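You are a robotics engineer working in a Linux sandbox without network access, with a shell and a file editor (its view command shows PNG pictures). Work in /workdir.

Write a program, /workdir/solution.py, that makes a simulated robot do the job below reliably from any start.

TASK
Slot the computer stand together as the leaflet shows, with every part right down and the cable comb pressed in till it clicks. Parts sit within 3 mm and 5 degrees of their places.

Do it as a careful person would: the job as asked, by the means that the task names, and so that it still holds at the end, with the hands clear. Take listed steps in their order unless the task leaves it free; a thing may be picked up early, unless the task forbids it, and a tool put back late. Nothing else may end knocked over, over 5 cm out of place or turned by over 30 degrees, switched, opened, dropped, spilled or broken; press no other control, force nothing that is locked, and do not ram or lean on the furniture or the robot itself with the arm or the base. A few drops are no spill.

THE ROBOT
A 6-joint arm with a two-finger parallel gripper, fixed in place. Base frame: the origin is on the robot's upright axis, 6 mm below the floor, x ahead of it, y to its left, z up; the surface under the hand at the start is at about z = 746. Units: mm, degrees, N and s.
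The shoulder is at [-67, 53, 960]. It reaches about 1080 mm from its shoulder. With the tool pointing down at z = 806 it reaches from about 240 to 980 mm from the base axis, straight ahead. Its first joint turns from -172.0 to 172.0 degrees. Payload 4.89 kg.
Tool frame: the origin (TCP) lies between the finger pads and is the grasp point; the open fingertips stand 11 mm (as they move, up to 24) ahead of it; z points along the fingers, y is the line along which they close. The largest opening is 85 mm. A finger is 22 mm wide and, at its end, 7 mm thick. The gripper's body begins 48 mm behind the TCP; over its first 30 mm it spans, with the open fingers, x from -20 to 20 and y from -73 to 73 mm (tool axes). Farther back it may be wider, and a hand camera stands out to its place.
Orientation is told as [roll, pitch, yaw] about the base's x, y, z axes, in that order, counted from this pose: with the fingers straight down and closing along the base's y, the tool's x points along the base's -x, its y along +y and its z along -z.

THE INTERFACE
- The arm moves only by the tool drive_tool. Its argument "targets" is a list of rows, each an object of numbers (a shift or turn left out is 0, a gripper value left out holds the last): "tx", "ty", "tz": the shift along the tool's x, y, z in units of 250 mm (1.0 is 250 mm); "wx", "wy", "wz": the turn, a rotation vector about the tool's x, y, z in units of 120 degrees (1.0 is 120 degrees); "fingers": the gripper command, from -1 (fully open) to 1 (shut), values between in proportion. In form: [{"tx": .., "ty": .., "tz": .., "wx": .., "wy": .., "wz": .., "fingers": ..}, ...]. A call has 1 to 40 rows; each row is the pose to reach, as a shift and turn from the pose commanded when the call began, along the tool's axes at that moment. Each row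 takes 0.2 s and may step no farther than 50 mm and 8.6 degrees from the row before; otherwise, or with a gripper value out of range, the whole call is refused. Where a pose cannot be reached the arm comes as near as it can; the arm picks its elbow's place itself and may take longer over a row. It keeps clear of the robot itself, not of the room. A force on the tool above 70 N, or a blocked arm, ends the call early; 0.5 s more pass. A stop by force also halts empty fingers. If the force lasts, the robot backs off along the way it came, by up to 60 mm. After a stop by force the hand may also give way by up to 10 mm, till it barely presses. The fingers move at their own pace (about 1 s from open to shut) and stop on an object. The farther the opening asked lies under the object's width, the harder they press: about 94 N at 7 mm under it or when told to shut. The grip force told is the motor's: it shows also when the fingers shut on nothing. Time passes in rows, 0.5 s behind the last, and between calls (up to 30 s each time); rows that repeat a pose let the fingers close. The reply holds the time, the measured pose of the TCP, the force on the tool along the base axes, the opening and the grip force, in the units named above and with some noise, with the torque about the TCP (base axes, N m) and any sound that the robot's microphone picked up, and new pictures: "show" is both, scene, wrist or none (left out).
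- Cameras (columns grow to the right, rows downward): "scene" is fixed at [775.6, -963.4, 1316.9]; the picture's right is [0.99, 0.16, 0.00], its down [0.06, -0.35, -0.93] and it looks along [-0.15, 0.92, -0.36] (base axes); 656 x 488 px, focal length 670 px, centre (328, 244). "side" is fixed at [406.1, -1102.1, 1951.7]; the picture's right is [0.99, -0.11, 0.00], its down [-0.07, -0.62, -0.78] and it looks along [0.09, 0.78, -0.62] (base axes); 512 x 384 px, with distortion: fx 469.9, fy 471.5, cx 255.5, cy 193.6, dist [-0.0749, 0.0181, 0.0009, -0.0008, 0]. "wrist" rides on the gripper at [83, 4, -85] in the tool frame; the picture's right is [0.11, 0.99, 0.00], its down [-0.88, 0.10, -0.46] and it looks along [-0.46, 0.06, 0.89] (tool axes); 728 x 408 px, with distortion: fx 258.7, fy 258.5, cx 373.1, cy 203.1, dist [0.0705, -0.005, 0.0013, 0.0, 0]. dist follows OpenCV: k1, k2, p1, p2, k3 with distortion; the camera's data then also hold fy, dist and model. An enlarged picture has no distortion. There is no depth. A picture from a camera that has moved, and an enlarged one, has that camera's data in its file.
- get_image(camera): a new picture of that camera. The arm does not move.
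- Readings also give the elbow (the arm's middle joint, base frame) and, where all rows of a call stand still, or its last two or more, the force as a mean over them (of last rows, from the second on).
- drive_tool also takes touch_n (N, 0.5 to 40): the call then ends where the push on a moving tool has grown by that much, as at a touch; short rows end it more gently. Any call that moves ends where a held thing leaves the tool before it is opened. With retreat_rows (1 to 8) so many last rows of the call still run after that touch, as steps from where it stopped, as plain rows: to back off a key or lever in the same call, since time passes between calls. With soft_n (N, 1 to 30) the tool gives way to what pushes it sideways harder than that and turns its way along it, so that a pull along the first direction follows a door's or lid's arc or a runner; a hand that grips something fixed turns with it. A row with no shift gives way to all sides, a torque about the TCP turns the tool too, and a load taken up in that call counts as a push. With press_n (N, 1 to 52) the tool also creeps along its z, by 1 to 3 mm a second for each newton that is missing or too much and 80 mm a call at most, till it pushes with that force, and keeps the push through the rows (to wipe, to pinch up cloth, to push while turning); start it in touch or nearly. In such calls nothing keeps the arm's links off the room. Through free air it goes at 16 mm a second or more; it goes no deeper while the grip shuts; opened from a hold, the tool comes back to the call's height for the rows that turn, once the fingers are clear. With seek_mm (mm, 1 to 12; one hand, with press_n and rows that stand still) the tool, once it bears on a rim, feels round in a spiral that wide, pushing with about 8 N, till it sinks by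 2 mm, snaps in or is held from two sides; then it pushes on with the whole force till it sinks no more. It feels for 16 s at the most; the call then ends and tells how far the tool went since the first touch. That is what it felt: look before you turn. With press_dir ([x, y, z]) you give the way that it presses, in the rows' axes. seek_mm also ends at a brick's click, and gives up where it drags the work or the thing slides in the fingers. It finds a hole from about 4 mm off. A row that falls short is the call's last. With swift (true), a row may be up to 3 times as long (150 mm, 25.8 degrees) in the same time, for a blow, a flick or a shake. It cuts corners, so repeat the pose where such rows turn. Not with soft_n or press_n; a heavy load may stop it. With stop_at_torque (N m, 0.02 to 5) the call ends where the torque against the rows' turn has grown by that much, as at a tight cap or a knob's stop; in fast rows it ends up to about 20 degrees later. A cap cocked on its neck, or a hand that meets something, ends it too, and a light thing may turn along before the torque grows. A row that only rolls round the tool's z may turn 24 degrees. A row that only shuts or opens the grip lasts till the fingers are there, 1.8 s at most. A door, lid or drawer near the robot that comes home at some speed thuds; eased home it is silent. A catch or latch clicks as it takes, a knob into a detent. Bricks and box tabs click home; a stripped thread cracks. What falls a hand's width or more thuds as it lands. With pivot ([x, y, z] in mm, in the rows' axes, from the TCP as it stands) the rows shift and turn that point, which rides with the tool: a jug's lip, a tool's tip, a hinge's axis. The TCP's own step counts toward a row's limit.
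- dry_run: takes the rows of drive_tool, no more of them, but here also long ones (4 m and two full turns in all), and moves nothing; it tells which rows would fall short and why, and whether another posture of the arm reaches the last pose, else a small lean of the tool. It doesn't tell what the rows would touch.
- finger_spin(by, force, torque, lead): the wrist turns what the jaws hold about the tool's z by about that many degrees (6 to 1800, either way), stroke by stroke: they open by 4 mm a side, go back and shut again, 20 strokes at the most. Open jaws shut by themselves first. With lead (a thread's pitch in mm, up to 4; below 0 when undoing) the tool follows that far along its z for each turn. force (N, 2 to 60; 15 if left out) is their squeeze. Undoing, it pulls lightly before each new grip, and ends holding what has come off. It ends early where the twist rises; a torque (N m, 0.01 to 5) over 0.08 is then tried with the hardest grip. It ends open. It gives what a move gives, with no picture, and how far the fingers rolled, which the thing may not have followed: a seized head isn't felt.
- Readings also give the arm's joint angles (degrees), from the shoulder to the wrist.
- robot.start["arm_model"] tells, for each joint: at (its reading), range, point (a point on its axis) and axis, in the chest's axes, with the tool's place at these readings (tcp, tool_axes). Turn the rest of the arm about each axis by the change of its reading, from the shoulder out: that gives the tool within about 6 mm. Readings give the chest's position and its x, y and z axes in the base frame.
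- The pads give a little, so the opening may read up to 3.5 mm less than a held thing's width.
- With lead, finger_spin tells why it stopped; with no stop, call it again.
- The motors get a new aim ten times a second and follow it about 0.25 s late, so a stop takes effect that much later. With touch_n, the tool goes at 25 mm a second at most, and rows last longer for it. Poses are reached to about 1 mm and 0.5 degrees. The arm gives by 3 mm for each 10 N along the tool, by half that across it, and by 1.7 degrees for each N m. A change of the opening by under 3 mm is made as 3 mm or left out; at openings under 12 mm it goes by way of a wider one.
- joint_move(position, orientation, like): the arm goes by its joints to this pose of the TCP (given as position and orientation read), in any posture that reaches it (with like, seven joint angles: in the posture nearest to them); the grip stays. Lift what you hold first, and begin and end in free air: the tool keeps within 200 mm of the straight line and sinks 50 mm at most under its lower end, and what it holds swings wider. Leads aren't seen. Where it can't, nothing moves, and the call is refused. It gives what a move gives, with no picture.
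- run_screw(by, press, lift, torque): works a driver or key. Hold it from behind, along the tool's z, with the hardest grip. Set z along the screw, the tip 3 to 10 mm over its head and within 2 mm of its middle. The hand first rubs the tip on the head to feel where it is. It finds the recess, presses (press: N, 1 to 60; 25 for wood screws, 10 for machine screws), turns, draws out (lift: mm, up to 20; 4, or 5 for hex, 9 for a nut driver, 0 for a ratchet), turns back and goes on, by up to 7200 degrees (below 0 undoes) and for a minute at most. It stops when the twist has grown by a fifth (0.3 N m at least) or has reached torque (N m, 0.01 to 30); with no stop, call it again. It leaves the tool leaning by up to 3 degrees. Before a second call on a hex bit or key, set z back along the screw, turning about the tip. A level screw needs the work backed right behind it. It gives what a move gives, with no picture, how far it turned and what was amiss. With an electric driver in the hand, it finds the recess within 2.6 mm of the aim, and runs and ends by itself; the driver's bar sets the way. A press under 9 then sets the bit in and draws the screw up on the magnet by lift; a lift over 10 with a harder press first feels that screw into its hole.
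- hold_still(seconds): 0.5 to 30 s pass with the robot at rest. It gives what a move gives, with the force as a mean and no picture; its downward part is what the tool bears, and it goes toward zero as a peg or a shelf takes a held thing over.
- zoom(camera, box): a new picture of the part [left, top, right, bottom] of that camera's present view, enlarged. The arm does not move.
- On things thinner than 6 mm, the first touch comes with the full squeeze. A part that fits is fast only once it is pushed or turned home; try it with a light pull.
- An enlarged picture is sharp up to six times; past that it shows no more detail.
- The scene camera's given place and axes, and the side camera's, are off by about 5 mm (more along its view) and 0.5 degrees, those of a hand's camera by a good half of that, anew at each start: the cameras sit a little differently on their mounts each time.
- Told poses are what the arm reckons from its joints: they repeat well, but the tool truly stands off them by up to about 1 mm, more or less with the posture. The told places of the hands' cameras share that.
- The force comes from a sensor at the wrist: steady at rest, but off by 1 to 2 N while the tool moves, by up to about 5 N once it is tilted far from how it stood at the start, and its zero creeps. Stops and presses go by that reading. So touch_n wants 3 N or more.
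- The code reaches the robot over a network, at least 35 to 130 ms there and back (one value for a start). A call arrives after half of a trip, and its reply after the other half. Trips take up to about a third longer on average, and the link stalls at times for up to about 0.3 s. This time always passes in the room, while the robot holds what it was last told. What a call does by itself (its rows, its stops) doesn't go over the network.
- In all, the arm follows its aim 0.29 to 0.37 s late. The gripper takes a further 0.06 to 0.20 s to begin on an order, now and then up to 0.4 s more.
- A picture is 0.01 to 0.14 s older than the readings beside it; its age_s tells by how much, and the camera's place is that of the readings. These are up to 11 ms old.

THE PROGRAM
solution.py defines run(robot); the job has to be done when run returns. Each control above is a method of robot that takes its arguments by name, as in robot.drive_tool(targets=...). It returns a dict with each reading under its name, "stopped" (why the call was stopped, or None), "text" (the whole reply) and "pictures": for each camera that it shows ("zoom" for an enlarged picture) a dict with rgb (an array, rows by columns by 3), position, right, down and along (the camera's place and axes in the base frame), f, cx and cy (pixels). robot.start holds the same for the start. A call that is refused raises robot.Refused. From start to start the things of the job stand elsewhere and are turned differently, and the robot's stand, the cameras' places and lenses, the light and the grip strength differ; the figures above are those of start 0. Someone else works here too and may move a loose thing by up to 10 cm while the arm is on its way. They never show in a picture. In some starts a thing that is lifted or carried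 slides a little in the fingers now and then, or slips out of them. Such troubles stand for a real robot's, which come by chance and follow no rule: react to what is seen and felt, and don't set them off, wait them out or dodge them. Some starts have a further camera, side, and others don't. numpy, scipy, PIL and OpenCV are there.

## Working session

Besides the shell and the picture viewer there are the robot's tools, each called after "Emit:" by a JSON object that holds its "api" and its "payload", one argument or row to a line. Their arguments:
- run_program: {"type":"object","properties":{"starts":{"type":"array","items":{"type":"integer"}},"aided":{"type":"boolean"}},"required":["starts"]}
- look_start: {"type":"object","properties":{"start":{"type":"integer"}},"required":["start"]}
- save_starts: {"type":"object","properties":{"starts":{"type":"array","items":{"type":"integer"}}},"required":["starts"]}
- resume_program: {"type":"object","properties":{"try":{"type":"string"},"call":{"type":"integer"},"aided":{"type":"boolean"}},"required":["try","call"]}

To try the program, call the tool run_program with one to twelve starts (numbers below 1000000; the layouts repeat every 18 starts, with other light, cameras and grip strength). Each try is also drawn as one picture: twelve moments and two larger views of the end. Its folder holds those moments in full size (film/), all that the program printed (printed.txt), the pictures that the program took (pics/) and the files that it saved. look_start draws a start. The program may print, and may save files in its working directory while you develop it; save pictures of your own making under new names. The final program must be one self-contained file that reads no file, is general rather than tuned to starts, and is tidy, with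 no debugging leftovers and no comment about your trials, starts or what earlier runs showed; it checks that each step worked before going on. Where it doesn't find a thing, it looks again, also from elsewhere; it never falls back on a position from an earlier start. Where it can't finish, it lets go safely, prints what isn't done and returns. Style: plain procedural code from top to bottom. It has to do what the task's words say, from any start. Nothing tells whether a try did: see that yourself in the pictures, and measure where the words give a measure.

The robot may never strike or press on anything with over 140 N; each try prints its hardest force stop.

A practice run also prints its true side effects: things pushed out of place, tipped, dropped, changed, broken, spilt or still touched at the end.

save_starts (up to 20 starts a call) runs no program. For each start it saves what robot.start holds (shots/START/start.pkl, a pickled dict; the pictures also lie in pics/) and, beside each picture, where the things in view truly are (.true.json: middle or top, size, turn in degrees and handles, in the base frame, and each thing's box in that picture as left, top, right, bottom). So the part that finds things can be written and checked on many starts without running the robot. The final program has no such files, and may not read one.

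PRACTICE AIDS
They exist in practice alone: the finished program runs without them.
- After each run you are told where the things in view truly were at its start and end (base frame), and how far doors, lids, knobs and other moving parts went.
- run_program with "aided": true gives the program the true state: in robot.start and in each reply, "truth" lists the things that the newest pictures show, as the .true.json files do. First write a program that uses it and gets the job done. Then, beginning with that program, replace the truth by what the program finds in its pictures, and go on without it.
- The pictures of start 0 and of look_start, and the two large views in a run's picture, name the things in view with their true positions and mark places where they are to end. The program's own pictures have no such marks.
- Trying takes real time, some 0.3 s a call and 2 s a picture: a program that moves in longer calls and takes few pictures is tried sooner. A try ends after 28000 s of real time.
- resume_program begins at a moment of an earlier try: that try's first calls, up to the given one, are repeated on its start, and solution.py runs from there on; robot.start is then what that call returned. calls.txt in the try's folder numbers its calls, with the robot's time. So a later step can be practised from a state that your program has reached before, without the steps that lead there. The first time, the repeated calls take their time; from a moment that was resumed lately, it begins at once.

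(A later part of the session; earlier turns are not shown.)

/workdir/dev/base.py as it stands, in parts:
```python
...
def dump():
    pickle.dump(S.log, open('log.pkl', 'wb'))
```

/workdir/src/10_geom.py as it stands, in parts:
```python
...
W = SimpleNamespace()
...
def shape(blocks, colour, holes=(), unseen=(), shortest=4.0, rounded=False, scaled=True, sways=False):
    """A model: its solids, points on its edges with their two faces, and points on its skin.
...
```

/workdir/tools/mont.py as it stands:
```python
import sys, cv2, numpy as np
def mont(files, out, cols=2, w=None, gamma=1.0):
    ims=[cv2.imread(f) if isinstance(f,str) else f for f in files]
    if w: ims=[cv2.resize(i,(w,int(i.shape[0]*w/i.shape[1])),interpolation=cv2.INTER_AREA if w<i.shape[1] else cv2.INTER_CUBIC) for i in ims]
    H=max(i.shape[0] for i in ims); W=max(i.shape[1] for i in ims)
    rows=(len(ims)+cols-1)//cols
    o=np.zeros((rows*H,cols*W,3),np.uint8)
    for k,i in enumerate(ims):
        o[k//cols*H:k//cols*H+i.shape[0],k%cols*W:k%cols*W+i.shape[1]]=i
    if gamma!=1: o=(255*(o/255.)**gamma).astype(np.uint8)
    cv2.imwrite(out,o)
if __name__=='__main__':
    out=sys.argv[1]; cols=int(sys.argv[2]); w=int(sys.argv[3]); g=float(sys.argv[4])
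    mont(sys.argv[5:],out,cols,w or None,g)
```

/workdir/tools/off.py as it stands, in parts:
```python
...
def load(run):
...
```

```bash
cd /workdir && cat src/70_main.py
```

```text
# ---------------------------------------------------------------- putting together

# How far each part goes in from where it first meets its seat.
ENTRY = {'comb': 6.0, 'cheek': 11.0, 'rail': 24.0, 'stop': 10.0, 'pad': 10.0}
# The height over the foot at which the frame's lean is measured.
SWAY_HEIGHT = 80.0


def rail_seat(y):
    return 0, y, NOTCH_FLOOR + 16 + SLOPE * y


# The leaflet's steps: the part, its kind, what it goes on, and its place on that, to the left or right.
STEPS = [
    ('cable comb', 'comb', 'foot', (0, SOCKET_Y, -SOCKET_DEPTH)),
    ('first cheek', 'cheek', 'foot', (CHEEK_X, 0, 0)),
    ('second cheek', 'cheek', 'foot', (CHEEK_X, 0, 0)),
    ('middle rail', 'rail', 'foot', rail_seat(0)),
    ('front rail', 'rail', 'foot', rail_seat(-NOTCH_X)),
    ('rear rail', 'rail', 'foot', rail_seat(NOTCH_X)),
    ('first stop', 'stop', 'front rail', (PEG_X, 0, 0)),
    ('second stop', 'stop', 'front rail', (PEG_X, 0, 0)),
    ('first pad', 'pad', 'rear rail', (PEG_X, 0, 0)),
    ('second pad', 'pad', 'rear rail', (PEG_X, 0, 0)),
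]


def free_seats(kind, base, place):
    """The poses on the base that are still open to a part. A cheek has its low end to the front."""
    x, y, z = np.multiply(place, W.scale)
    seats = [pose(side, y, z, yaw=turn) for side in {x, -x} for turn in ((90,) if kind == 'cheek' else (0, 180))]
    taken = [thing.seat for thing in W.things if thing.base is base]
    return [seat for seat in seats if all(norm((seat - other)[:3, 3]) > 1 for other in taken)]


def clicked():
    return bool(W.sounds) and W.sounds[-1] != 'pop'


def refit(thing, views, freedom, rolls=(0,)):
    """Fit a part that is in place again, starting from each of these rolls, if it shows well enough."""
    guesses = [thing_at(thing.kind, thing.T @ pose(roll=roll)) for roll in rolls]
    merits = [fit(guess, views, freedom, 3, blockers=others(thing)) for guess in guesses] - 0.01 * np.abs(rolls)
    best = guesses[np.argmax(merits)]
    thing.T, thing.evidence = best.T if best.match > 0.55 else thing.T, best.evidence


def look_from(T, things, count):
    """Pictures of things on the stand from this pose of the tool, which follows the foot if that has moved."""
    station = inv(W.foot.T) @ T
    for last in (False, True):
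        travel(W.foot.T @ station, None if W.held else 85)
        eye, blockers = (W.tool @ W.mount)[:3, 3], W.things + [hand_at(W.tool, W.opening)]
        points = [to_room(thing, thing.shape.points[edges_in_sight(thing, eye, [b for b in blockers if b is not thing])])
                  for thing in things]
        views = [wide_view()] + zoomed_views(np.concatenate(points), 2.2, count)
        if fit_foot(views) or last:
            return views
        find_foot_again()


def measure_cheek(cheek, views):
    refit(cheek, views, (0.1, 0.05, 0, 1, 0, 0.05), (0, 2.5, -2.5))


def measure_seat(part, base, seat):
    """From just above it, find the pose that the held part has to go to."""
    bearers = fitted_parts('cheek') if part.kind == 'rail' else [base]
    views = look_from(raised(base.T @ seat @ inv(W.grip), ENTRY[part.kind] + 25), bearers, 2 + is_large(part))
    measure_grip(part, base.T @ seat)
    if part.kind != 'rail':
        if base is not W.foot:
            refit(base, views, (2, 1, 0.3, 0, 0, 0.3))
        return base.T @ seat
    # A rail goes where the notches of the two cheeks are, a hair away from their higher walls.
    for cheek in bearers:
        measure_cheek(cheek, views)
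    goal = base.T @ seat
    hazy, clear = (apply(inv(goal) @ cheek.T, (seat[1, 3] - 0.2, 0, seat[2, 3] - 16))
                   for cheek in sorted(bearers, key=lambda cheek: cheek.evidence))
    x, y, _ = (hazy + clear) / 2
    # Once a rail ties them, both cheeks lean like the one that shows better.
    if fitted_parts('rail'):
        x = clear[0] - np.copysign(CHEEK_X * W.scale, clear[0])
    return goal @ pose(x, y, yaw=wrap(2 * heading(clear - hazy)) / 2)


def push(T, limit, home):
    """Push down harder and harder, till home(height over T) holds or the force is at its limit; then ease off.

    The aim gives way to any side force, so that the push stays straight.
    """
    start, W.pushes = W.aim, W.pushes + 1
    for _ in range(16):
        force, height = W.force - W.tare, W.tool[2, 3] - T[2, 3]
        if force[2] > limit - 4 or force[2] > 15 and home(height) or height < -4:
            break
        if move(pose(*0.1 * force[:2], -min(5, (limit - force[2]) / 2.8)) @ W.aim, stride=2.6):
            break
    move(raised(start, W.tool[2, 3] - 1 - start[2, 3]), stride=4)
    return home(height)


def press_home(part, T):
    """Push the held part right down, with the tool going to this pose."""
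    if 180 - lean_of(T) > 30:
        return push(T, 15, lambda height: True)
    if part.kind == 'comb':
        return push(T, 60, lambda height: clicked())
    for x, y in ((0, 0), (1, 0.7), (-1, -0.7), (-1.5, 0.7), (1.5, -0.7)):
        beside = pose(*part.T[:2, :2] @ (x, y)) @ T
        move(raised(beside, W.aim[2, 3] - T[2, 3]))
        if push(T, 42, lambda height: height < 0.8) or W.tool[2, 3] - T[2, 3] < 2.6:
            return True
    return False


def feel_down(T, entry):
    """Lower the held part gently to this pose of the tool; gives the height at which it is stopped."""
    travel(raised(T, entry + 4))
    move(raised(T, -1), stride=2.5, touch_n=8)
    return W.tool[2, 3] - T[2, 3]


def sticks():
    """Lift the held part a little. If its seat holds on to it, it is in the mouth: it goes back there."""
    start = W.aim
    move(raised(start, 6), raised(start, 6), stride=3.1)
    stuck = (W.force - W.tare)[2] < -3.2
    if stuck:
        move(start, stride=3.1)
    return stuck


def insert(part, base, seat):
    """Bring the held part to its seat, feel for the opening and push the part in.

    After a first miss, the seat and the grip are measured again.
    """
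    entry, tries = ENTRY[part.kind] * W.scale, []
    for x, y in ((0, 0), (0, 0), (0, 1.2), (0, -1.2), (1.5, 0), (-1.5, 0), (0, 3), (0, -3), (3.5, 0), (-3.5, 0)):
        if len(tries) < 2:
            goal = measure_seat(part, base, seat)
        T = goal @ pose(x, y) @ inv(W.grip)
        tries.append((feel_down(T, entry), T))
        if tries[-1][0] < entry - 3.5 or sticks():
            break
    else:
        height, T = min(tries[1:], key=lambda attempt: attempt[0])
        if height > entry - 0.8:
            move(raised(W.aim, 20))
            raise Setback('it did not go into its seat')
        feel_down(T, entry)
    press_home(part, T)
    part.base, part.seat = base, seat
    let_go()


def align(views, thing):
    """Shift the views from one place so that they show this thing just where it is known to be."""
    seen = thing_at(thing.kind, thing.T)
    if fit(seen, views, level_freedom(seen, 1, 0, 0.3), 3, blockers=others(thing)) > 0.45:
        for view in views:
            view.told = thing.T @ inv(seen.T) @ view.told


def offset_of(part):
    """How far a part that has been put in is off its seat: along and about its own axes."""
    sides = look_at(part, 50)
    if not fit_foot(sum(sides, [])):
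        find_foot_again()
        sides = look_at(part, 50)
    for views in sides:
        align(views, part.base)
    goal = part.base.T @ part.seat
    guesses = [thing_at(part.kind, T) for T in (goal, part.T, raised(goal, 4), raised(goal, 9))]
    freedom = (3, 3, 6, 3 * (part.kind == 'cheek'), 3 * is_large(part), 3)
    matches = [fit(guess, sum(sides, []), freedom, 4, blockers=others(part)) for guess in guesses]
    part.T = guesses[np.argmax(matches - 0.01 * np.arange(len(guesses)))].T
    if max(matches) < 0.55:
        lose(part)
        raise Setback('it did not stay in its seat')
    # Nothing can sit lower than its seat.
    part.T = raised(part.T, max(0, goal[2, 3] - part.T[2, 3]))
    return step_between(goal, part.T)


def rise_of(part, off):
    """How far the higher end of a part with this offset stands over its seat."""
    return off[2] + abs(np.radians(off[4])) * (CHEEK_X if part.kind == 'rail' else 60)


def askew(part, off):
    return part.kind != 'rail' and (norm(off[:2]) > (1.3 if is_large(part) else 2) or abs(off[3]) > 1.1)


def press_and_draw(T):
    """Bear down on a rail and draw it lengthwise, against the hold of its joints, till the tool is at T."""
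    W.pushes += 1
    for _ in range(22):
        along, across, load = (W.tare - W.force) @ T[:3, :3]
        # The fingertips give under the pull, and so does a joint that has jammed.
        short = step_between(W.tool, T)[0] + 0.08 * along - 0.04 * np.clip(along, -10, 10)
        pull = along * np.sign(short)
        if load > 46 and (abs(short) < 0.5 or pull > 36) or W.tool[2, 3] < T[2, 3] - 4:
            break
        draw = np.copysign(np.clip(1.5 * abs(short), 0, 1.6), short) * (pull < 0.8 * load + 2)
        if move(W.aim @ pose(draw, -0.1 * across, np.clip((50 - load) / 2.8, -2, 5)), stride=2.6):
            break
    move(pose(*(W.tool - T)[:3, 3]) @ T, stride=4)
    move(raised(W.aim, 40), stride=15)


def touch(part, x, shift=0.0):
    """Set the shut fingertips on a part, x along it. Gives their pose were it not shifted so far off its seat."""
    goal, top = part.base.T @ part.seat, part.shape.skin[:, 2].max() * W.scale
    poses = [goal @ pose(x + shift, 0, top + fingertip(0), yaw=yaw) @ FINGERS_DOWN for yaw in (0, 180)]
    T = min(poses, key=lambda T: crowding(part, T, [0], part.base) + abs(posture(T).last) / 100)
    if crowding(part, T, [0]) == np.inf:
        raise Setback('there is no room to press on it')
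    travel(raised(T, 30), 0)
    move(T, stride=3, touch_n=5)
    return pose(*-shift * goal[:3, 0]) @ T


def press_on(part, off):
    """Press a part down; a rail at each cheek, its higher end first."""
    if part.kind == 'rail':
        for side in (-1, 1):
            press_and_draw(touch(part, np.copysign(90 * W.scale, side * off[4])))
    else:
        push(touch(part, 0), 64 if part.kind == 'comb' else 42, lambda height: part.kind == 'comb' and clicked())
        move(raised(W.aim, 40), stride=15)


def sway_of(cheek):
    """How far a cheek's top leans along the foot, as seen from over that end of the foot."""
    end, turns = to_room(W.foot, (np.copysign(127, cheek.seat[0, 3]), 0, 50)), np.arange(-180, 180, 15)
    costs = np.abs(turns) / 250 + np.abs(np.sin(np.radians(yaw_of(W.aim) + turns - heading(W.foot.T[:3, 0]))))
    poses = (viewpoint(end, distance, yaw_of(W.aim) + turn, 8)
             for turn in turns[np.argsort(costs)] for distance in (200, 230))
    T = next((T for T in poses if is_free(T)), W.aim)
    cheek.T = W.foot.T @ cheek.seat
    measure_cheek(cheek, look_from(T, [cheek, W.foot], 2))
    return apply(inv(W.foot.T) @ cheek.T, (0, 0, SWAY_HEIGHT))[0] - cheek.seat[0, 3]


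def set_upright(rail):
    """The frame sways in its joints under any push. Draw it upright by this rail; tells whether that was needed.

    The rail is held down at the end to which the frame leans, since a jammed joint would lift that end.
    """
    before = W.pushes
    for tolerance in (0.9, 1.0, 1.2, 1.5, 1.8, 1.8):
        if W.pushes_checked == W.pushes:
            break
        sway = np.mean([sway_of(cheek) for cheek in fitted_parts('cheek')])
        for part in sum(map(fitted_parts, ('rail', 'stop', 'pad')), []):
            part.T = part.base.T @ pose(sway * part.seat[2, 3] / SWAY_HEIGHT) @ part.seat
        if abs(sway) < tolerance:
            W.pushes_checked = W.pushes
        else:
            shift = step_between(W.foot.T @ rail.seat, rail.T)[0]
            press_and_draw(touch(rail, np.copysign(90 * W.scale, shift), shift + np.copysign(0.3, shift)))
    return W.pushes > before


def straighten(part, off):
    """Take hold of a part again, draw it to its place while bearing down on the foot, and push it home.

    One that only rests on its seat is put in anew.
    """
    base, seat = part.base, part.seat
    part.T = base.T @ seat @ from_step(off * [1, 1, 1, 0, part.kind == 'rail', 0])
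    grasp = plan(part, [base.T @ seat], 25, base)
    if not grasp:
        raise Setback('there is no way to take hold of it')
    T, W.room = base.T @ seat @ grasp.G, grasp.opening
    travel(raised(part.T @ grasp.G, 45), grasp.opening)
    close_on(part, grasp)
    if rise_of(part, off) > 5.5 and not sticks():
        W.held, W.grip, part.base, part.seat = part, inv(grasp.G), None, None
        return insert(part, base, seat)
    move(raised(W.aim, -5), stride=2.6)
    for _ in range(3):
        if norm((W.force - W.tare)[:2]) < 12:
            move(pose(*(T - W.tool)[:2, 3]) @ W.aim, stride=1)
    press_home(part, T)
    let_go()


def correct(part, off, again):
    """Bring a part that is off its seat there: by pressing on it or, failing that, by taking hold of it."""
    rise = rise_of(part, off)
    pressed = {'comb': True, 'cheek': False, 'rail': rise < 5.5 or not again}.get(part.kind, rise > 1.7 and not again)
    (press_on if pressed else straighten)(part, off)


def is_near(part, off):
    """Whether a part with this offset is within the tolerance at both its ends, but for the frame's sway."""
    ends = np.array([(1, 0, 0), (-1, 0, 0)]) * {'cheek': 50, 'rail': 70}.get(part.kind, 0)
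    sway = np.array([np.clip(off[0], -7, 7) * (part.kind == 'rail'), 0, 0])
    return (norm(apply(from_step(off), ends) - ends - sway).max() < 2.7 and norm(off[3:]) < 4
            and (part.kind != 'comb' or clicked()))


def has_fallen_in(part, goal):
    """Whether a loose part is caught in this seat."""
    off = step_between(goal, part.T)
    return (norm(off[:2]) < 6 and norm(off[3:]) < 12
            and -5 < 2 * off[2] - rise_of(part, off) < {'rail': 8}.get(part.kind, ENTRY[part.kind]) - 2)


def put_in(part, base, place):
    """Take a loose part to a free seat, or first to where it can be gripped for that."""
    seats = free_seats(part.kind, base, place)
    for seat in seats:
        if has_fallen_in(part, base.T @ seat):
            part.base, part.seat = base, seat
            return
    grasp = plan(part, [base.T @ seat for seat in seats], 56 if part.kind == 'cheek' else 31, base)
    if not grasp:
        return turn_up(part)
    pick(part, grasp)
    insert(part, base, seats[grasp.index])


def install(name, kind, base, place, part=None, polish=2):
    """Do one step, or go on with a part that is in already, until the part is seen to sit right.

    A part that is within the tolerance, but not well within it, is corrected up to polish times.
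    """
    trouble, corrections = 'it does not sit right', 0
    for _ in range(14):
        try:
            if part is None or all(thing is not part for thing in fitted_parts(kind)):
                part = fetch(kind, plain=name == 'middle rail')
                put_in(part, base, place)
                if not part.base:
                    continue
            off = offset_of(part)
            if kind == 'rail' and set_upright(part):
                off = offset_of(part)
            if is_near(part, off) and (corrections >= polish or rise_of(part, off) < 1.7 and not askew(part, off)):
                return part
            corrections += 1
            correct(part, off, again=corrections % 2 == 0)
        except Setback as setback:
            trouble = str(setback)
            put_aside() if W.held else let_go()
    raise GiveUp(trouble)


def true_up(placed):
    """Check the rails till none needs a push, as setting one right can lift another; tells whether all is well."""
    for polish in (1, 1, 0, 0, 0):
        before = W.pushes
        for name, kind, base, place in STEPS:
            if kind == 'rail':
                placed[name] = install(name, kind, placed[base], place, placed.pop(name), polish)
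        if W.pushes == before:
            return True
    return False


def withdraw():
    """Put down what is held, and take the hand up and away."""
    if W.held:
        put_aside()
    place = W.aim[:2, 3] * min(1, 650 / norm(W.aim[:2, 3]))
    travel(pose(*place, W.table + 320, yaw=yaw_of(W.aim)) @ FINGERS_DOWN)


def run(robot):
    begin(robot)
    placed, name = {}, 'foot'
    try:
        find_foot()
        calibrate()
        take_stock()
        placed['foot'] = W.foot
        for name, kind, base, place in STEPS:
            placed[name] = install(name, kind, placed[base], place)
            if name == 'rear rail':
                true_up(placed)
        name = 'last check'
        print('The stand is together.' if true_up(placed) else 'Not done: all parts are in, but the frame leans.')
    except (Setback, GiveUp, robot.Refused) as trouble:
        print(f'Stopped at the {name}: {trouble}.')
        print('Not done:', ', '.join(step[0] for step in STEPS if step[0] not in placed))
    try:
        withdraw()
    except (Setback, robot.Refused) as trouble:
        print(f'The hand could not withdraw: {trouble}.')
```

```bash
cd /workdir && cat dev/hooks.py && cat tools/off.py && cat tools/sh2.py tools/mv.sh tools/rep.sh
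```

```text
# ======== development hooks (not part of the final program)
import pickle, time, traceback
LOG = []
NAMES = {'stand foot':'foot','side cheek':'cheek','slotted rail':'rail','plain rail':'rail','front stop':'stop','rest pad':'pad','cable comb':'comb','cheek rack':'rack','computer stand leaflet':'leaflet'}
def dbg(*a):
    with np.printoptions(precision=1, suppress=True, linewidth=200):
        print(getattr(getattr(W,'robot',None),'n',0), *[round(float(x),2) if isinstance(x,(float,np.floating)) else x for x in a], file=open('dbg.txt','a'))
def snapshot():
    ix=lambda t: next((i for i,u in enumerate(W.things) if u is t),None)
    return dict(scale=W.scale, table=W.table, err=dict(W.camera_error), things=[(t.kind,t.T.copy(),dict(seat=t.seat,base=ix(t.base),holes=t.holes,score=t.score)) for t in W.things], grip=W.grip, held=ix(W.held), aim=W.aim, spots=list(W.spots), sounds=list(W.sounds), zone=W.zone, lost=LOST[0])
class Spy:
    def __init__(s, robot):
        s._r = robot; s.start = robot.start; s.Refused = robot.Refused; s.truth = robot.start.get('truth'); s.n = 0; s.npic=0; s.busy=0
        s.file=open('log.pkl','wb'); pickle.dump(robot.start,s.file)
    def __getattr__(s, name):
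        def call(**kw):
            t=time.time(); r = getattr(s._r, name)(**kw); s.n += 1; s.busy+=time.time()-t
            if r.get('truth') is not None: s.truth = r['truth']
            for k, c in r.get('pictures', {}).items():
                s.npic+=1
                pickle.dump(dict(pic=dict(c, rgb=cv2.imencode('.png', c['rgb'])[1]), camera=kw.get('camera'), tool=W.tool, opening=W.opening, truth=r.get('truth'), tag='/'.join(STACK), n=s.n, state=snapshot()), s.file); s.file.flush()
            if 'position' in r:
                s.clock=r['clock']
                known=('clock','position','orientation','wrist_','mean force','gripper_width','grip_force','joint','elbow','chest')
                extra=[l[:170] for l in r['text'].split('\n') if not l.startswith(known)]
                opts={k:v for k,v in kw.items() if k!='targets'}
                print(s.n, r['clock'], STACK[-1:], len(kw.get('targets',[])), opts, r['position'], r['orientation'], 'F', r['wrist_force'], r['wrist_torque'], 'w', r['gripper_width'], r['grip_force'], 'j7', r['joint angles'][6], extra, file=open('moves.txt','a'))
            return r
        return call
def true_things(truth):
    out=[]
    for t in truth or []:
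        if t['name'] in NAMES:
            k=NAMES[t['name']]; th=thing_at(k,None); th.name=t['name']; th.tilt=t['tilt']
            th.T=pose(*t['centre'],yaw=t['yaw']+(90 if k in('cheek','leaflet') else 0))@pose(*(-th.shape.middle*scale_of(th)))
            out.append(th)
    return out
def say(t):
    if isinstance(t,np.ndarray) and t.shape==(4,4): return f'<{t[0,3]:.0f},{t[1,3]:.0f},{t[2,3]:.1f}>'
    if isinstance(t,np.ndarray): return np.array2string(t,precision=1,suppress_small=True)
    if hasattr(t,'G'): return f'grasp at {say(t.G)} w{t.width:.0f} o{t.opening:.0f} tw{t.twist} #{t.index}'
    if hasattr(t,'kind'):
        m=middle_of(t); s=f'{t.kind}({m[0]:.0f},{m[1]:.0f},{m[2]:.0f} l{lean_of(t.T):.0f} s{t.score:.2f} m{t.match:.2f}'+(f' h{t.holes:.2f} e{t.ends:.2f}' if t.shape.radius>50 else '')
        c=[middle_of(u)-m for u in true_things(getattr(W.robot,'truth',None)) if u.kind==t.kind]
        return s+(' true%+.0f%+.0f%+.0f'%tuple(min(c,key=norm)) if c else '')+')'
    if isinstance(t,(list,tuple)): return '' if t and hasattr(t[0],'rgb') else '['+' '.join(say(u) for u in t[:4])+']'
    if isinstance(t,(float,np.floating)): return f'{t:.1f}'
    return '' if callable(t) else str(t)
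STACK=[]; LOST=[None]; _lose=lose
def lose(part):
    _lose(part); LOST[0]=(part.kind,W.lost_at)
def spy_on(name, args=1, after=None):
    f=globals().get(name)
    if f is None: return
    def g(*a,**k):
        STACK.append(name); t=time.process_time()
        try: r=f(*a,**k)
        except (Setback,GiveUp) as e:
            if not hasattr(e,'told'): e.told=1; dbg('  '*len(STACK)+'!!', name, type(e).__name__, e)
            raise
        finally: STACK.pop()
        t=time.process_time()-t
        if args is not None: dbg('  '*len(STACK)+name, *[say(x) for x in a[:args]], *(['->',say(r)] if r is not None else []), *([after(*a)] if after else []), *([f'{t:.0f}s'] if t>3 else []))
        return r
    globals()[name]=g
def hook_all():
    spy_on('find_foot',0,lambda:say(W.things)+f' s{W.scale:.3f}'); spy_on('calibrate',0,lambda:say(W.foot)+f' s{W.scale:.3f} '+say(step_between(np.eye(4),W.camera_error['wrist'])))
    spy_on('take_stock',0,lambda:' '.join(say(t) for t in W.things))
    spy_on('measure_grip',1,lambda p,g:say(inv(W.grip)[:3,3])); spy_on('fit_foot',0,lambda *v:say(W.foot))
    spy_on('push',2,lambda T,*a:f'height {W.tool[2,3]-T[2,3]:.1f}')
    for n in 'sway_of measure plan still_there offset_of refit likeliest turn_up nudge roll_over straighten press_on install lose set_down'.split(): spy_on(n)
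    for n in 'find_foot_again withdraw true_up'.split(): spy_on(n,0)
    spy_on('feel_down',0); spy_on('sticks',0); spy_on('press_and_draw',0,lambda T:say(step_between(W.tool,T)[:3]))
    for n in 'set_upright pick insert measure_seat close_on let_go fetch recover survey second_views'.split(): spy_on(n,None)
def verdict():
    if not W.robot.truth: return
    W.robot.get_image(camera='scene'); T=W.robot.truth; f=[t for t in T if t['name']=='stand foot'][0]; s=W.scale
    F=pose(*f['centre'],yaw=heading(W.foot.T[:3,0])); out=[]; worst=0
    goals={'comb':[(0,-35,12.5)],'cheek':[(x,0,56.2) for x in(-95,95)],'rail':[(0,y,75.7+.342*y) for y in(-68,0,68)],'stop':[(x,-68,74.5) for x in(-55,55)],'pad':[(x,68,112) for x in(-55,55)]}
    for t in T:
        k=NAMES.get(t['name'])
        if k in goals:
            d=min((apply(inv(F),t['centre'])-s*np.array(g) for g in goals[k]),key=norm); worst=max(worst,norm(d))
            out.append(f"{k}{d.round(1).tolist()}t{t['tilt']}" if norm(d)>1.9 or t['tilt']>1 else '')
    dbg('VERDICT',len(out),f'worst {worst:.1f}',*filter(None,out))
_run = run
def run(robot):
    t0=time.time(); spy=Spy(robot); hook_all()
    try: _run(spy); verdict()
    except Exception: dbg(traceback.format_exc()); raise
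    finally:
        dbg('real', time.time()-t0, 'robot', spy.busy, 'cpu', time.process_time(), 'pics', spy.npic, 'clock', spy.__dict__.get('clock'))
import sys,glob,pickle,types,time
sys.path.insert(0,'/workdir/tools')
from mont import mont
exec(''.join(open(f).read() for f in sorted(glob.glob('/workdir/src/*.py')))+open('/workdir/dev/hooks.py').read())
np.set_printoptions(precision=2,suppress=True,linewidth=200)
def dbg(*a): print(*[round(float(x),2) if isinstance(x,(float,np.floating)) else x for x in a])
def load(run):
    f=open(run+'/log.pkl','rb'); D=pickle.load(f)
    if 'log' not in D:
        D=dict(start=D,log=[])
        try:
            while True: D['log'].append(pickle.load(f))
        except Exception: pass
    begin(types.SimpleNamespace(start=D['start']))
    for k in [k for k in SHAPES if k.startswith('hand')]: del SHAPES[k]
    S=[V(e) for e in D['log'] if e['tag'].startswith('take_stock')]
    if S: W.black=gripper_colour(S)
    return D['log']
def V(e):
    W.tool,W.opening=e['tool'],e['opening']
    return make_view(dict(e['pic'],rgb=cv2.imdecode(e['pic']['rgb'],1)),e['camera'])
def restore(e):
    s=e['state']; W.scale,W.table,W.camera_error,W.grip=s['scale'],s['table'],dict(s['err']),s['grip']; W.things=[thing_at(k,T) for k,T,f in s['things']]
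    W.foot=next((t for t in W.things if t.kind=='foot'),None); W.tool,W.opening=e['tool'],e['opening']
    W.zone=s.get('zone')
    if 'aim' in s:
        W.aim,W.spots,W.sounds=s['aim'],s['spots'],s['sounds']; W.held=None if s['held'] is None else W.things[s['held']]
        for t,(k,T,f) in zip(W.things,s['things']): vars(t).update(f); t.base=None if f['base'] is None else W.things[f['base']]
def alltruth(L):
    seen={}
    for e in L:
        for t in e['truth'] or []:
            if not any(u['name']==t['name'] and norm(np.subtract(u['centre'],t['centre']))<10 for u in seen.values()): seen[len(seen)]=t
    f=[t for t in seen.values() if t['name']=='stand foot'][0]
    W.scale=f['size'][0]/250; W.table=f['foot_top_z'][0]
    return true_things(seen.values())
def draw(view,things,g=0.7,hand=False,offs=None):
    im=(255*(view.rgb[...,::-1]/max(np.percentile(view.rgb,99),60)).clip(0,1)**g).astype(np.uint8).copy()
    for t in things:
        sh=edges_in_sight(t,eye_of(view)[:3,3],[o for o in things if o is not t]+[view.hand])
        px,_,ok=project(view,to_room(t,t.shape.points[sh]))
        for p in px[ok]: cv2.circle(im,tuple((p*16).astype(int)),14,(0,0,255),-1,cv2.LINE_AA,4)
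    if hand:
        px,_,ok=project(view,to_room(view.hand,view.hand.shape.skin))
        for p in px[ok]: cv2.circle(im,tuple((p*16).astype(int)),14,(0,255,0),-1,cv2.LINE_AA,4)
    return im
exec(open('/workdir/tools/off.py').read())
# usage: sh2.py run:n[r] ... : pictures from several runs, 2 per row
ims=[]; cur=None
for a in sys.argv[1:]:
    r,n=a.split(':')
    if r!=cur: L=load('/workdir/runs/'+r); cur=r
    raw=n.endswith('r'); n=int(n.rstrip('r'))
    i=min(range(len(L)),key=lambda i:abs(L[i]['n']-n)); j=next((j for j in range(i,len(L)) if L[j]['tag']!=L[i]['tag']),i)
    restore(L[j]); v=V(L[i]); print(r,L[i]['n'],L[i]['tag']); ims.append(cv2.resize(draw(v,[] if raw else W.things),(560,315)))
if len(ims)%2 and len(ims)>1: ims.append(0*ims[0])
cv2.imwrite('/workdir/v/a.png',np.vstack([np.hstack(ims[k:k+2]) for k in range(0,len(ims),2)]))
awk -v a=$2 -v b=$3 '$1>=a && $1<=b' /workdir/runs/$1/moves.txt | sed -E "s/ \{\}//; s/(F \[[^]]*\]) \[[^]]*\]/\1/; s/the force on the tool changed.*/touch/; s/, /,/g; s/\['|'\]//g; s/^([0-9]+) [0-9.]+/\1/" | cut -c1-${4:-230}
# short report of a run number
for d in /workdir/runs/$1_start${2:-*}; do echo "== ${d##*/}"; python3 - $d <<'P'
import sys,re
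out='';S=[]
for l in open(sys.argv[1]+'/dbg.txt'):
    w=l.split()
    if len(w)<2: continue
    n,k=w[0],w[1]
    if k=='calibrate': out+=re.search(r'm0\.\d+',l).group()+' '+re.search(r' s[01]\.\d{3}',l).group()+' |'
    elif k=='measure' and 'False' in l: out+=f' notthere@{n}:{w[2].split("(")[0]}'
    elif k=='feel_down': out+=f' f{w[3]}'
    elif k=='push': out+=(' p' if 'True' in l else ' P!')+l.split('height ')[1].split()[0]
    elif k=='offset_of':
        v=[float(x) for x in l.split('[')[-1].split(']')[0].split()]
        if max(map(abs,v[1:] if 'rail' in l else v))>1.45: out+=f' off@{n}'+str(v).replace(' ','')
    elif k=='sway_of':
        S.append(float(l.split('-> ')[1].split()[0]))
        if len(S)%2==0 and (abs(S[-1]+S[-2])>1.75 or abs(S[-1]-S[-2])>1.2): out+=f' ~{S[-2]}/{S[-1]}'
    elif k=='true_up': out+=' T'+w[3][0]+'|'
    elif k=='install': out+=f' {w[2][0]}{w[3][0]}@{n}|'
    elif k in('straighten','press_on','turn_up','find_foot_again'): out+=f' {k.upper()}@{n}'
    elif k=='!!': out+=f' !!{n} '+' '.join(w[2:])+';'
    elif k=='VERDICT': out+='\n  '+l.strip()
    elif k=='real': out+=' '+' '.join(x.split('.')[0] for x in w[1:])
    elif 'Error' in l or 'File ' in l: out+='\n'+l.strip()
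out=re.sub(r"( !!\d+ ([^;]*);)( !!\d+ \2;)+",r"\1(rep)",out).replace(" Setback","");out=re.sub(r" f-?[01]\.\d p-?[01]\.\d","",out);print(out if len(out)<1400 else out[:1000]+' ... '+out[-400:])
P
done
```

```bash
cd /workdir && awk '$1+0>=405' runs/051_start120/dbg.txt | cut -c1-170 | head -90
```

```text
407     push <573,214,852.4> 42 -> True height 0.5
416     fit_foot -> True foot(579,301,753 l0 s0.00 m0.87 h0.61 e0.77 true+0+0+1)
416   offset_of stop(573,214,826 l0 s0.00 m0.86 true+0+0+1) -> [-0.2  0.2 -0.   0.  -0.  -0.3]
416 install second stop -> stop(573,214,826 l0 s0.00 m0.86 true+0+0+1)
420     measure pad(373,311,755 l0 s0.68 m0.91 true-0+0+1) -> True
420   plan pad(373,311,755 l0 s0.68 m0.91 true-0+0+1) -> grasp at <0,0,31.5> w32 o48 tw0 #3
422     still_there pad(374,311,755 l0 s0.68 m0.93 true-1+0+1) -> True
431       fit_foot -> True foot(579,301,752 l0 s0.00 m0.71 h0.63 e0.75 true+0+0+2)
433       measure_grip pad(495,329,905 l1 s0.68 m0.72 true+1-4-4) [-1.7 -5.4 25.4]
433       refit rail(540,356,850 l0 s0.00 m0.92 h0.83 e0.90 true+1+0+1)
435     feel_down -> 15.2
437     sticks -> True
443     push <497,319,887.7> 42 -> False height 15.2
449     push <497,319,887.7> 42 -> False height 15.1
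455     push <497,319,887.7> 42 -> False height 15.1
461     push <497,319,887.7> 42 -> False height 15.1
467     push <497,319,887.7> 42 -> False height 15.1
476     fit_foot -> True foot(579,301,752 l0 s0.00 m0.88 h0.81 e0.80 true+0+0+2)
476     lose pad(495,326,868 l0 s0.68 m0.72 true+0+2+3)
476     !! offset_of Setback it did not stay in its seat
487       likeliest pad -> [] 4s
496       likeliest pad -> [pad(342,171,776 l90 s0.12 m0.00 true+153+157+95)] 4s
500       measure pad(342,171,776 l90 s0.12 m0.00 true+153+157+95) -> False
521       likeliest pad -> [] 10s
541       likeliest pad -> [pad(367,-24,776 l90 s0.20 m0.00 true+128+352+95) pad(387,-51,756 l50 s0.19 m0.00 true+108+379+115)] 8s
546       measure pad(367,-24,776 l90 s0.20 m0.00 true+128+352+95) -> False
550       measure pad(387,-51,756 l50 s0.19 m0.00 true+108+379+115) -> False
571       likeliest pad -> [pad(742,486,761 l0 s0.16 m0.00 true-247-158+110)] 8s
576       measure pad(742,486,761 l0 s0.16 m0.00 true-247-158+110) -> False
580     measure pad(424,559,760 l0 s0.00 m0.87 true+0+0+2) -> True
580   plan pad(424,559,760 l0 s0.00 m0.87 true+0+0+2) -> grasp at <0,-0,26.2> w20 o36 tw0 #0
582     still_there pad(424,559,760 l0 s0.00 m0.92 true-0+0+2) -> True
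588       lose pad(502,475,874 l0 s0.00 m0.92 true-7-147-3)
588       !! measure_seat Setback it slipped out of the fingers
605       likeliest pad -> [pad(400,571,761 l0 s0.53 m0.00 true-1-1+11)] 9s
609       measure pad(399,570,771 l180 s0.00 m0.89 true+0-0+1) -> True
609       likeliest pad -> [] 8s
617       likeliest pad -> [pad(737,486,764 l50 s0.19 m0.00 true-242-158+107) pad(680,380,768 l90 s0.18 m0.00 true-185-52+103)] 4s
621       measure pad(737,486,764 l50 s0.19 m0.00 true-242-158+107) -> False
628       measure pad(680,380,768 l90 s0.18 m0.00 true-185-52+103) -> False
649       likeliest pad -> [] 10s
669       likeliest pad -> [pad(367,-23,775 l90 s0.18 m0.00 true+128+351+96) pad(383,-42,776 l90 s0.16 m0.00 true+112+370+95) pad(744,486,753 l62 s0.15 m0.00 true-249-158
674       measure pad(367,-23,775 l90 s0.18 m0.00 true+128+351+96) -> False
678       measure pad(383,-42,776 l90 s0.16 m0.00 true+112+370+95) -> False
683       measure pad(744,486,753 l62 s0.15 m0.00 true-249-158+118) -> False
704       likeliest pad -> [pad(747,482,756 l0 s0.16 m0.00 true-252-154+115) pad(153,371,772 l50 s0.15 m0.00 true+246+199+0)] 8s
708         !! measure Setback the arm was stopped on its way
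712         !! second_views Setback the arm was stopped on its way
716         !! second_views Setback the arm was stopped on its way
720         !! second_views Setback the arm was stopped on its way
724         !! second_views Setback the arm was stopped on its way
728         !! second_views Setback the arm was stopped on its way
732         !! second_views Setback the arm was stopped on its way
736         !! second_views Setback the arm was stopped on its way
740         !! second_views Setback the arm was stopped on its way
744         !! second_views Setback the arm was stopped on its way
748         !! second_views Setback the arm was stopped on its way
752         !! second_views Setback the arm was stopped on its way
755   !! install GiveUp the arm was stopped on its way
756   !! withdraw Setback the arm was stopped on its way
757 VERDICT 10 worst 276.8 pad[1.0, 2.9, 6.1]t41 pad[-48.2, 256.3, -92.9]t180
757 real 1101.03 robot 819.45 cpu 170.3 pics 304 clock 1194.8
```

```bash
cd /workdir && sh tools/mv.sh 051_start120 702 713 330; sh tools/mv.sh 051_start120 422 446 200; python3 tools/sh2.py 051_start120:432 051_start120:432r 051_start120:472 051_start120:475r 051_start128:562 051_start128:562r
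```

```text
703 survey 12 [788.2,-63.0,1014.3] [0.0,0.1,-74.7] F [-1.4,-0.1,0.3] w 85.2 0.0 j7 59.1 []
705 measure 20 [358.5,228.0,918.1] [0.1,-0.1,-74.7] F [-0.5,0.0,0.3] w 50.0 0.0 j7 91.2 []
706 measure 10 [216.4,325.3,885.6] [0.1,0.0,-74.7] F [-1.0,0.4,1.0] w 50.0 0.0 j7 117.2 []
708 measure 10 [144.8,305.3,885.8] [0.1,0.0,-74.7] F [-0.6,0.2,0.7] w 50.0 0.0 j7 124.2 ["out of reach,approached as far as the arm can: row 6 (row 6: the arm would meet the robot's body; short by 26.0 mm and 0.0 degrees)"]
709 let_go 1 [145.0,305.3,885.7] [0.1,0.0,-74.7] F [-0.7,0.3,0.8] w 50.0 0.1 j7 124.1 []
710 let_go 2 [145.0,305.3,885.7] [0.1,0.0,-74.7] F [-0.8,0.4,0.7] w 50.0 0.0 j7 124.1 ["out of reach,approached as far as the arm can: row 1 (row 1: the arm would meet the robot's body; short by 8.0 mm and 0.0 degrees)"]
711 let_go 3 [145.0,305.3,885.7] [0.1,0.0,-74.7] F [-0.7,0.2,0.5] w 50.0 0.1 j7 124.1 ["out of reach,approached as far as the arm can: row 1 (row 1: the arm would meet the robot's body; short by 15.0 mm and 0.0 degrees)"]
712 second_views 20 [145.0,305.3,885.7] [0.1,0.0,-74.7] F [-0.5,0.2,0.5] w 85.2 0.1 j7 124.1 ["out of reach,approached as far as the arm can: row 3 (row 3: the arm would meet the robot's body; short by 13.0 mm and 2.0 degrees)"]
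713 let_go 1 [145.0,305.3,885.7] [0.1,0.0,-74.7] F [-0.7,0.2,0.4] w 85.2 0.0 j7 124.1 []
423 close_on 3 [374.2,311.4,815.4] [0.0,0.0,-5.6] F [-1.1,-0.3,0.6] w 47.2 0.0 j7 32.7 []
424 close_on 9 {'touch_n': 5} [373.5,311.1,785.0] [0.0,0.0,-5.6] F [-1.2,-0.3,0.8] w 47.2 0.1 j7 32.8 []
425 close_on 1 [373.5,311.1,785.0] [0.0,0.0,-5.6] F [-1.1,-0.3,0.7] w 47.2 0.0 j7 32.8 []
426 close_on 1 [374.3,311.4,785.0] [0.0,0.0,-5.6] F [-1.3,0.2,0.9] w 31.6 88.6 j7 32.7 []
427 pick 8 [374.2,311.3,800.8] [0.0,0.0,-5.6] F [-1.0,0.2,0.3] w 31.6 88.7 j7 32.7 []
428 measure_seat 17 [496.3,324.4,929.7] [-0.1,0.0,-55.0] F [-0.5,-0.3,0.6] w 31.6 88.7 j7 77.4 []
433 measure_grip 1 [496.3,324.4,929.7] [-0.1,0.0,-55.0] F [-0.6,-0.2,0.3] w 31.6 88.7 j7 77.4 []
434 feel_down 3 [497.7,318.9,902.9] [0.1,1.3,-55.0] F [-2.6,-0.1,4.3] w 31.6 88.7 j7 76.2 []
435 feel_down 7 {'touch_n': 8} [497.9,318.6,902.9] [0.2,1.2,-55.0] F [-1.0,-0.3,1.5] w 31.6 88.3 j7 76.1 ["stopped in row 4: touch
436 sticks 3 [497.7,318.7,909.0] [0.1,1.2,-55.0] F [-1.7,-0.1,0.1] w 31.6 88.1 j7 76.1 []
437 sticks 2 [498.0,318.7,903.0] [0.2,1.2,-55.0] F [-1.2,0.0,0.6] w 31.6 88.3 j7 76.1 []
438 insert 1 [498.0,318.7,903.2] [0.2,1.2,-55.0] F [-1.0,-0.2,0.7] w 31.6 88.7 j7 76.1 []
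439 push 2 [498.1,318.8,902.8] [0.1,1.2,-55.0] F [-3.2,-1.1,12.6] w 31.6 88.7 j7 76.2 []
440 push 2 [498.5,318.9,902.7] [0.0,1.1,-55.0] F [-4.9,-1.5,24.3] w 31.6 88.9 j7 76.2 []
441 push 2 [498.5,319.0,902.6] [0.2,1.0,-55.0] F [-4.8,-1.4,35.5] w 31.6 89.0 j7 76.2 []
442 push 2 [498.7,319.0,902.6] [0.4,1.0,-55.0] F [-4.2,-0.9,44.6] w 31.6 88.8 j7 76.2 []
443 push 5 [498.3,319.4,902.9] [0.3,1.1,-54.9] F [0.7,-0.4,5.1] w 31.6 88.7 j7 76.2 []
444 insert 1 [498.1,319.7,902.9] [0.1,1.1,-54.9] F [-1.0,-1.8,5.8] w 31.6 88.5 j7 76.3 []
445 push 2 [498.3,319.7,902.8] [0.1,1.1,-55.0] F [-3.2,-1.0,14.9] w 31.6 88.8 j7 76.2 []
446 push 2 [498.4,319.7,902.7] [0.2,1.1,-55.0] F [-3.4,-0.6,26.4] w 31.6 88.8 j7 76.3 []
051_start120 432 install/insert/measure_seat/measure_grip
051_start120 432 install/insert/measure_seat/measure_grip
051_start120 472 install/offset_of
051_start120 475 install/offset_of
051_start128 562 install/insert/measure_seat/measure_grip
051_start128 562 install/insert/measure_seat/measure_grip
```

View /workdir/v/a.png

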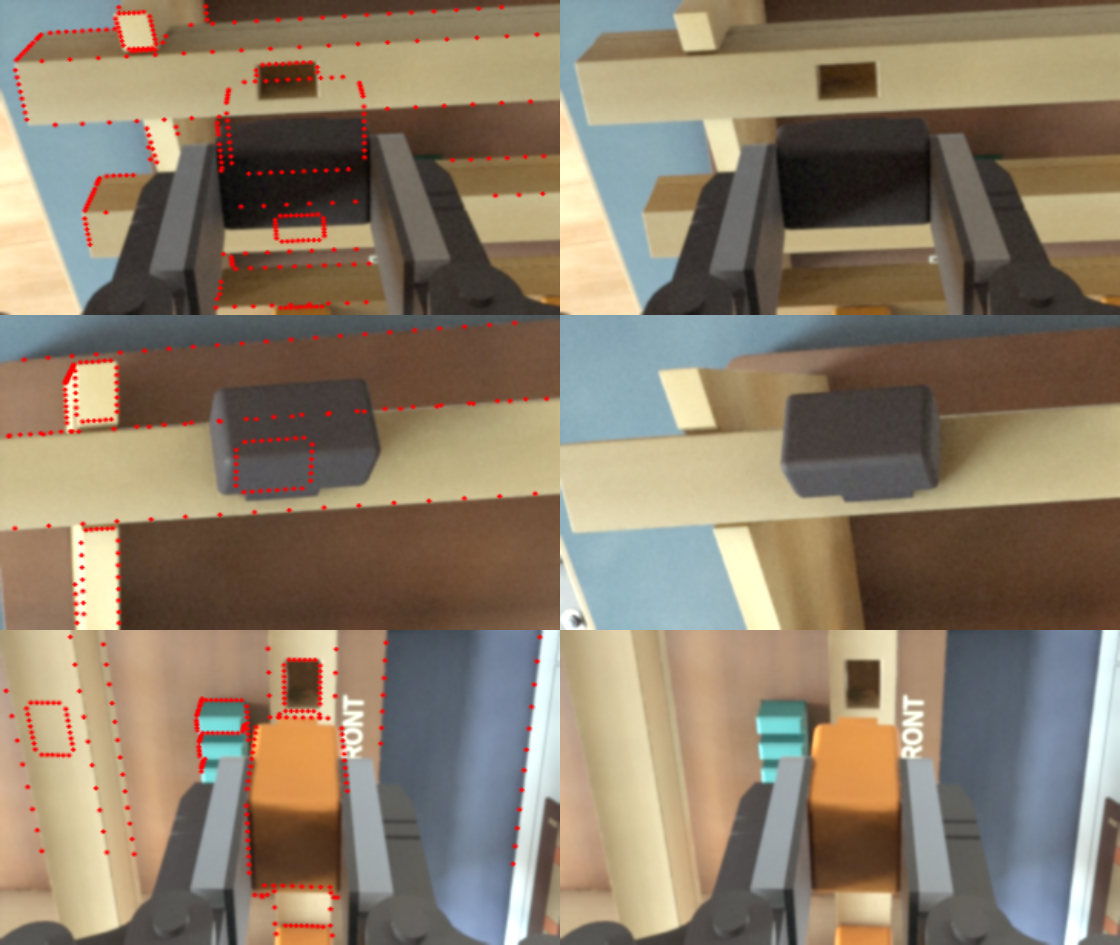

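```bash
cd /workdir && cat > tools/mk_grip.py <<'E'
exec(open('/workdir/tools/off.py').read())
import os
cases=[]
for run in sorted(glob.glob('/workdir/runs/051_*')+glob.glob('/workdir/runs/047_*')+glob.glob('/workdir/runs/037_*')):
    if not os.path.exists(run+'/log.pkl'): continue
    L=load(run); i=0; start={k:(v if k!='pictures' else {c:dict(p,rgb=np.zeros(np.shape(p['rgb'])[:2]+(0,),np.uint8)) for c,p in v.items()}) for k,v in W.robot.start.items()}
    mv={int(l.split()[0]):l for l in open(run+'/moves.txt')}
    while i<len(L):
        if L[i]['tag'].endswith('measure_grip'):
            j=i
            while j+1<len(L) and L[j+1]['tag']==L[i]['tag'] and L[j+1]['n']==L[j]['n']+1: j+=1
            cases.append(dict(run=run.split('/')[-1],start=start,es=L[i:j+1])); i=j
        i+=1
pickle.dump(cases,open('/workdir/v/grip_cases.pkl','wb')); print(len(cases))
E
python3 tools/mk_grip.py; ls -la v/grip_cases.pkl; df -h /workdir | tail -1
```

```text
316
-rw-r--r-- 1 agent agent 198468737 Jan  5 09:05 v/grip_cases.pkl
/dev/vda        252G   16G   66G  19% /
```

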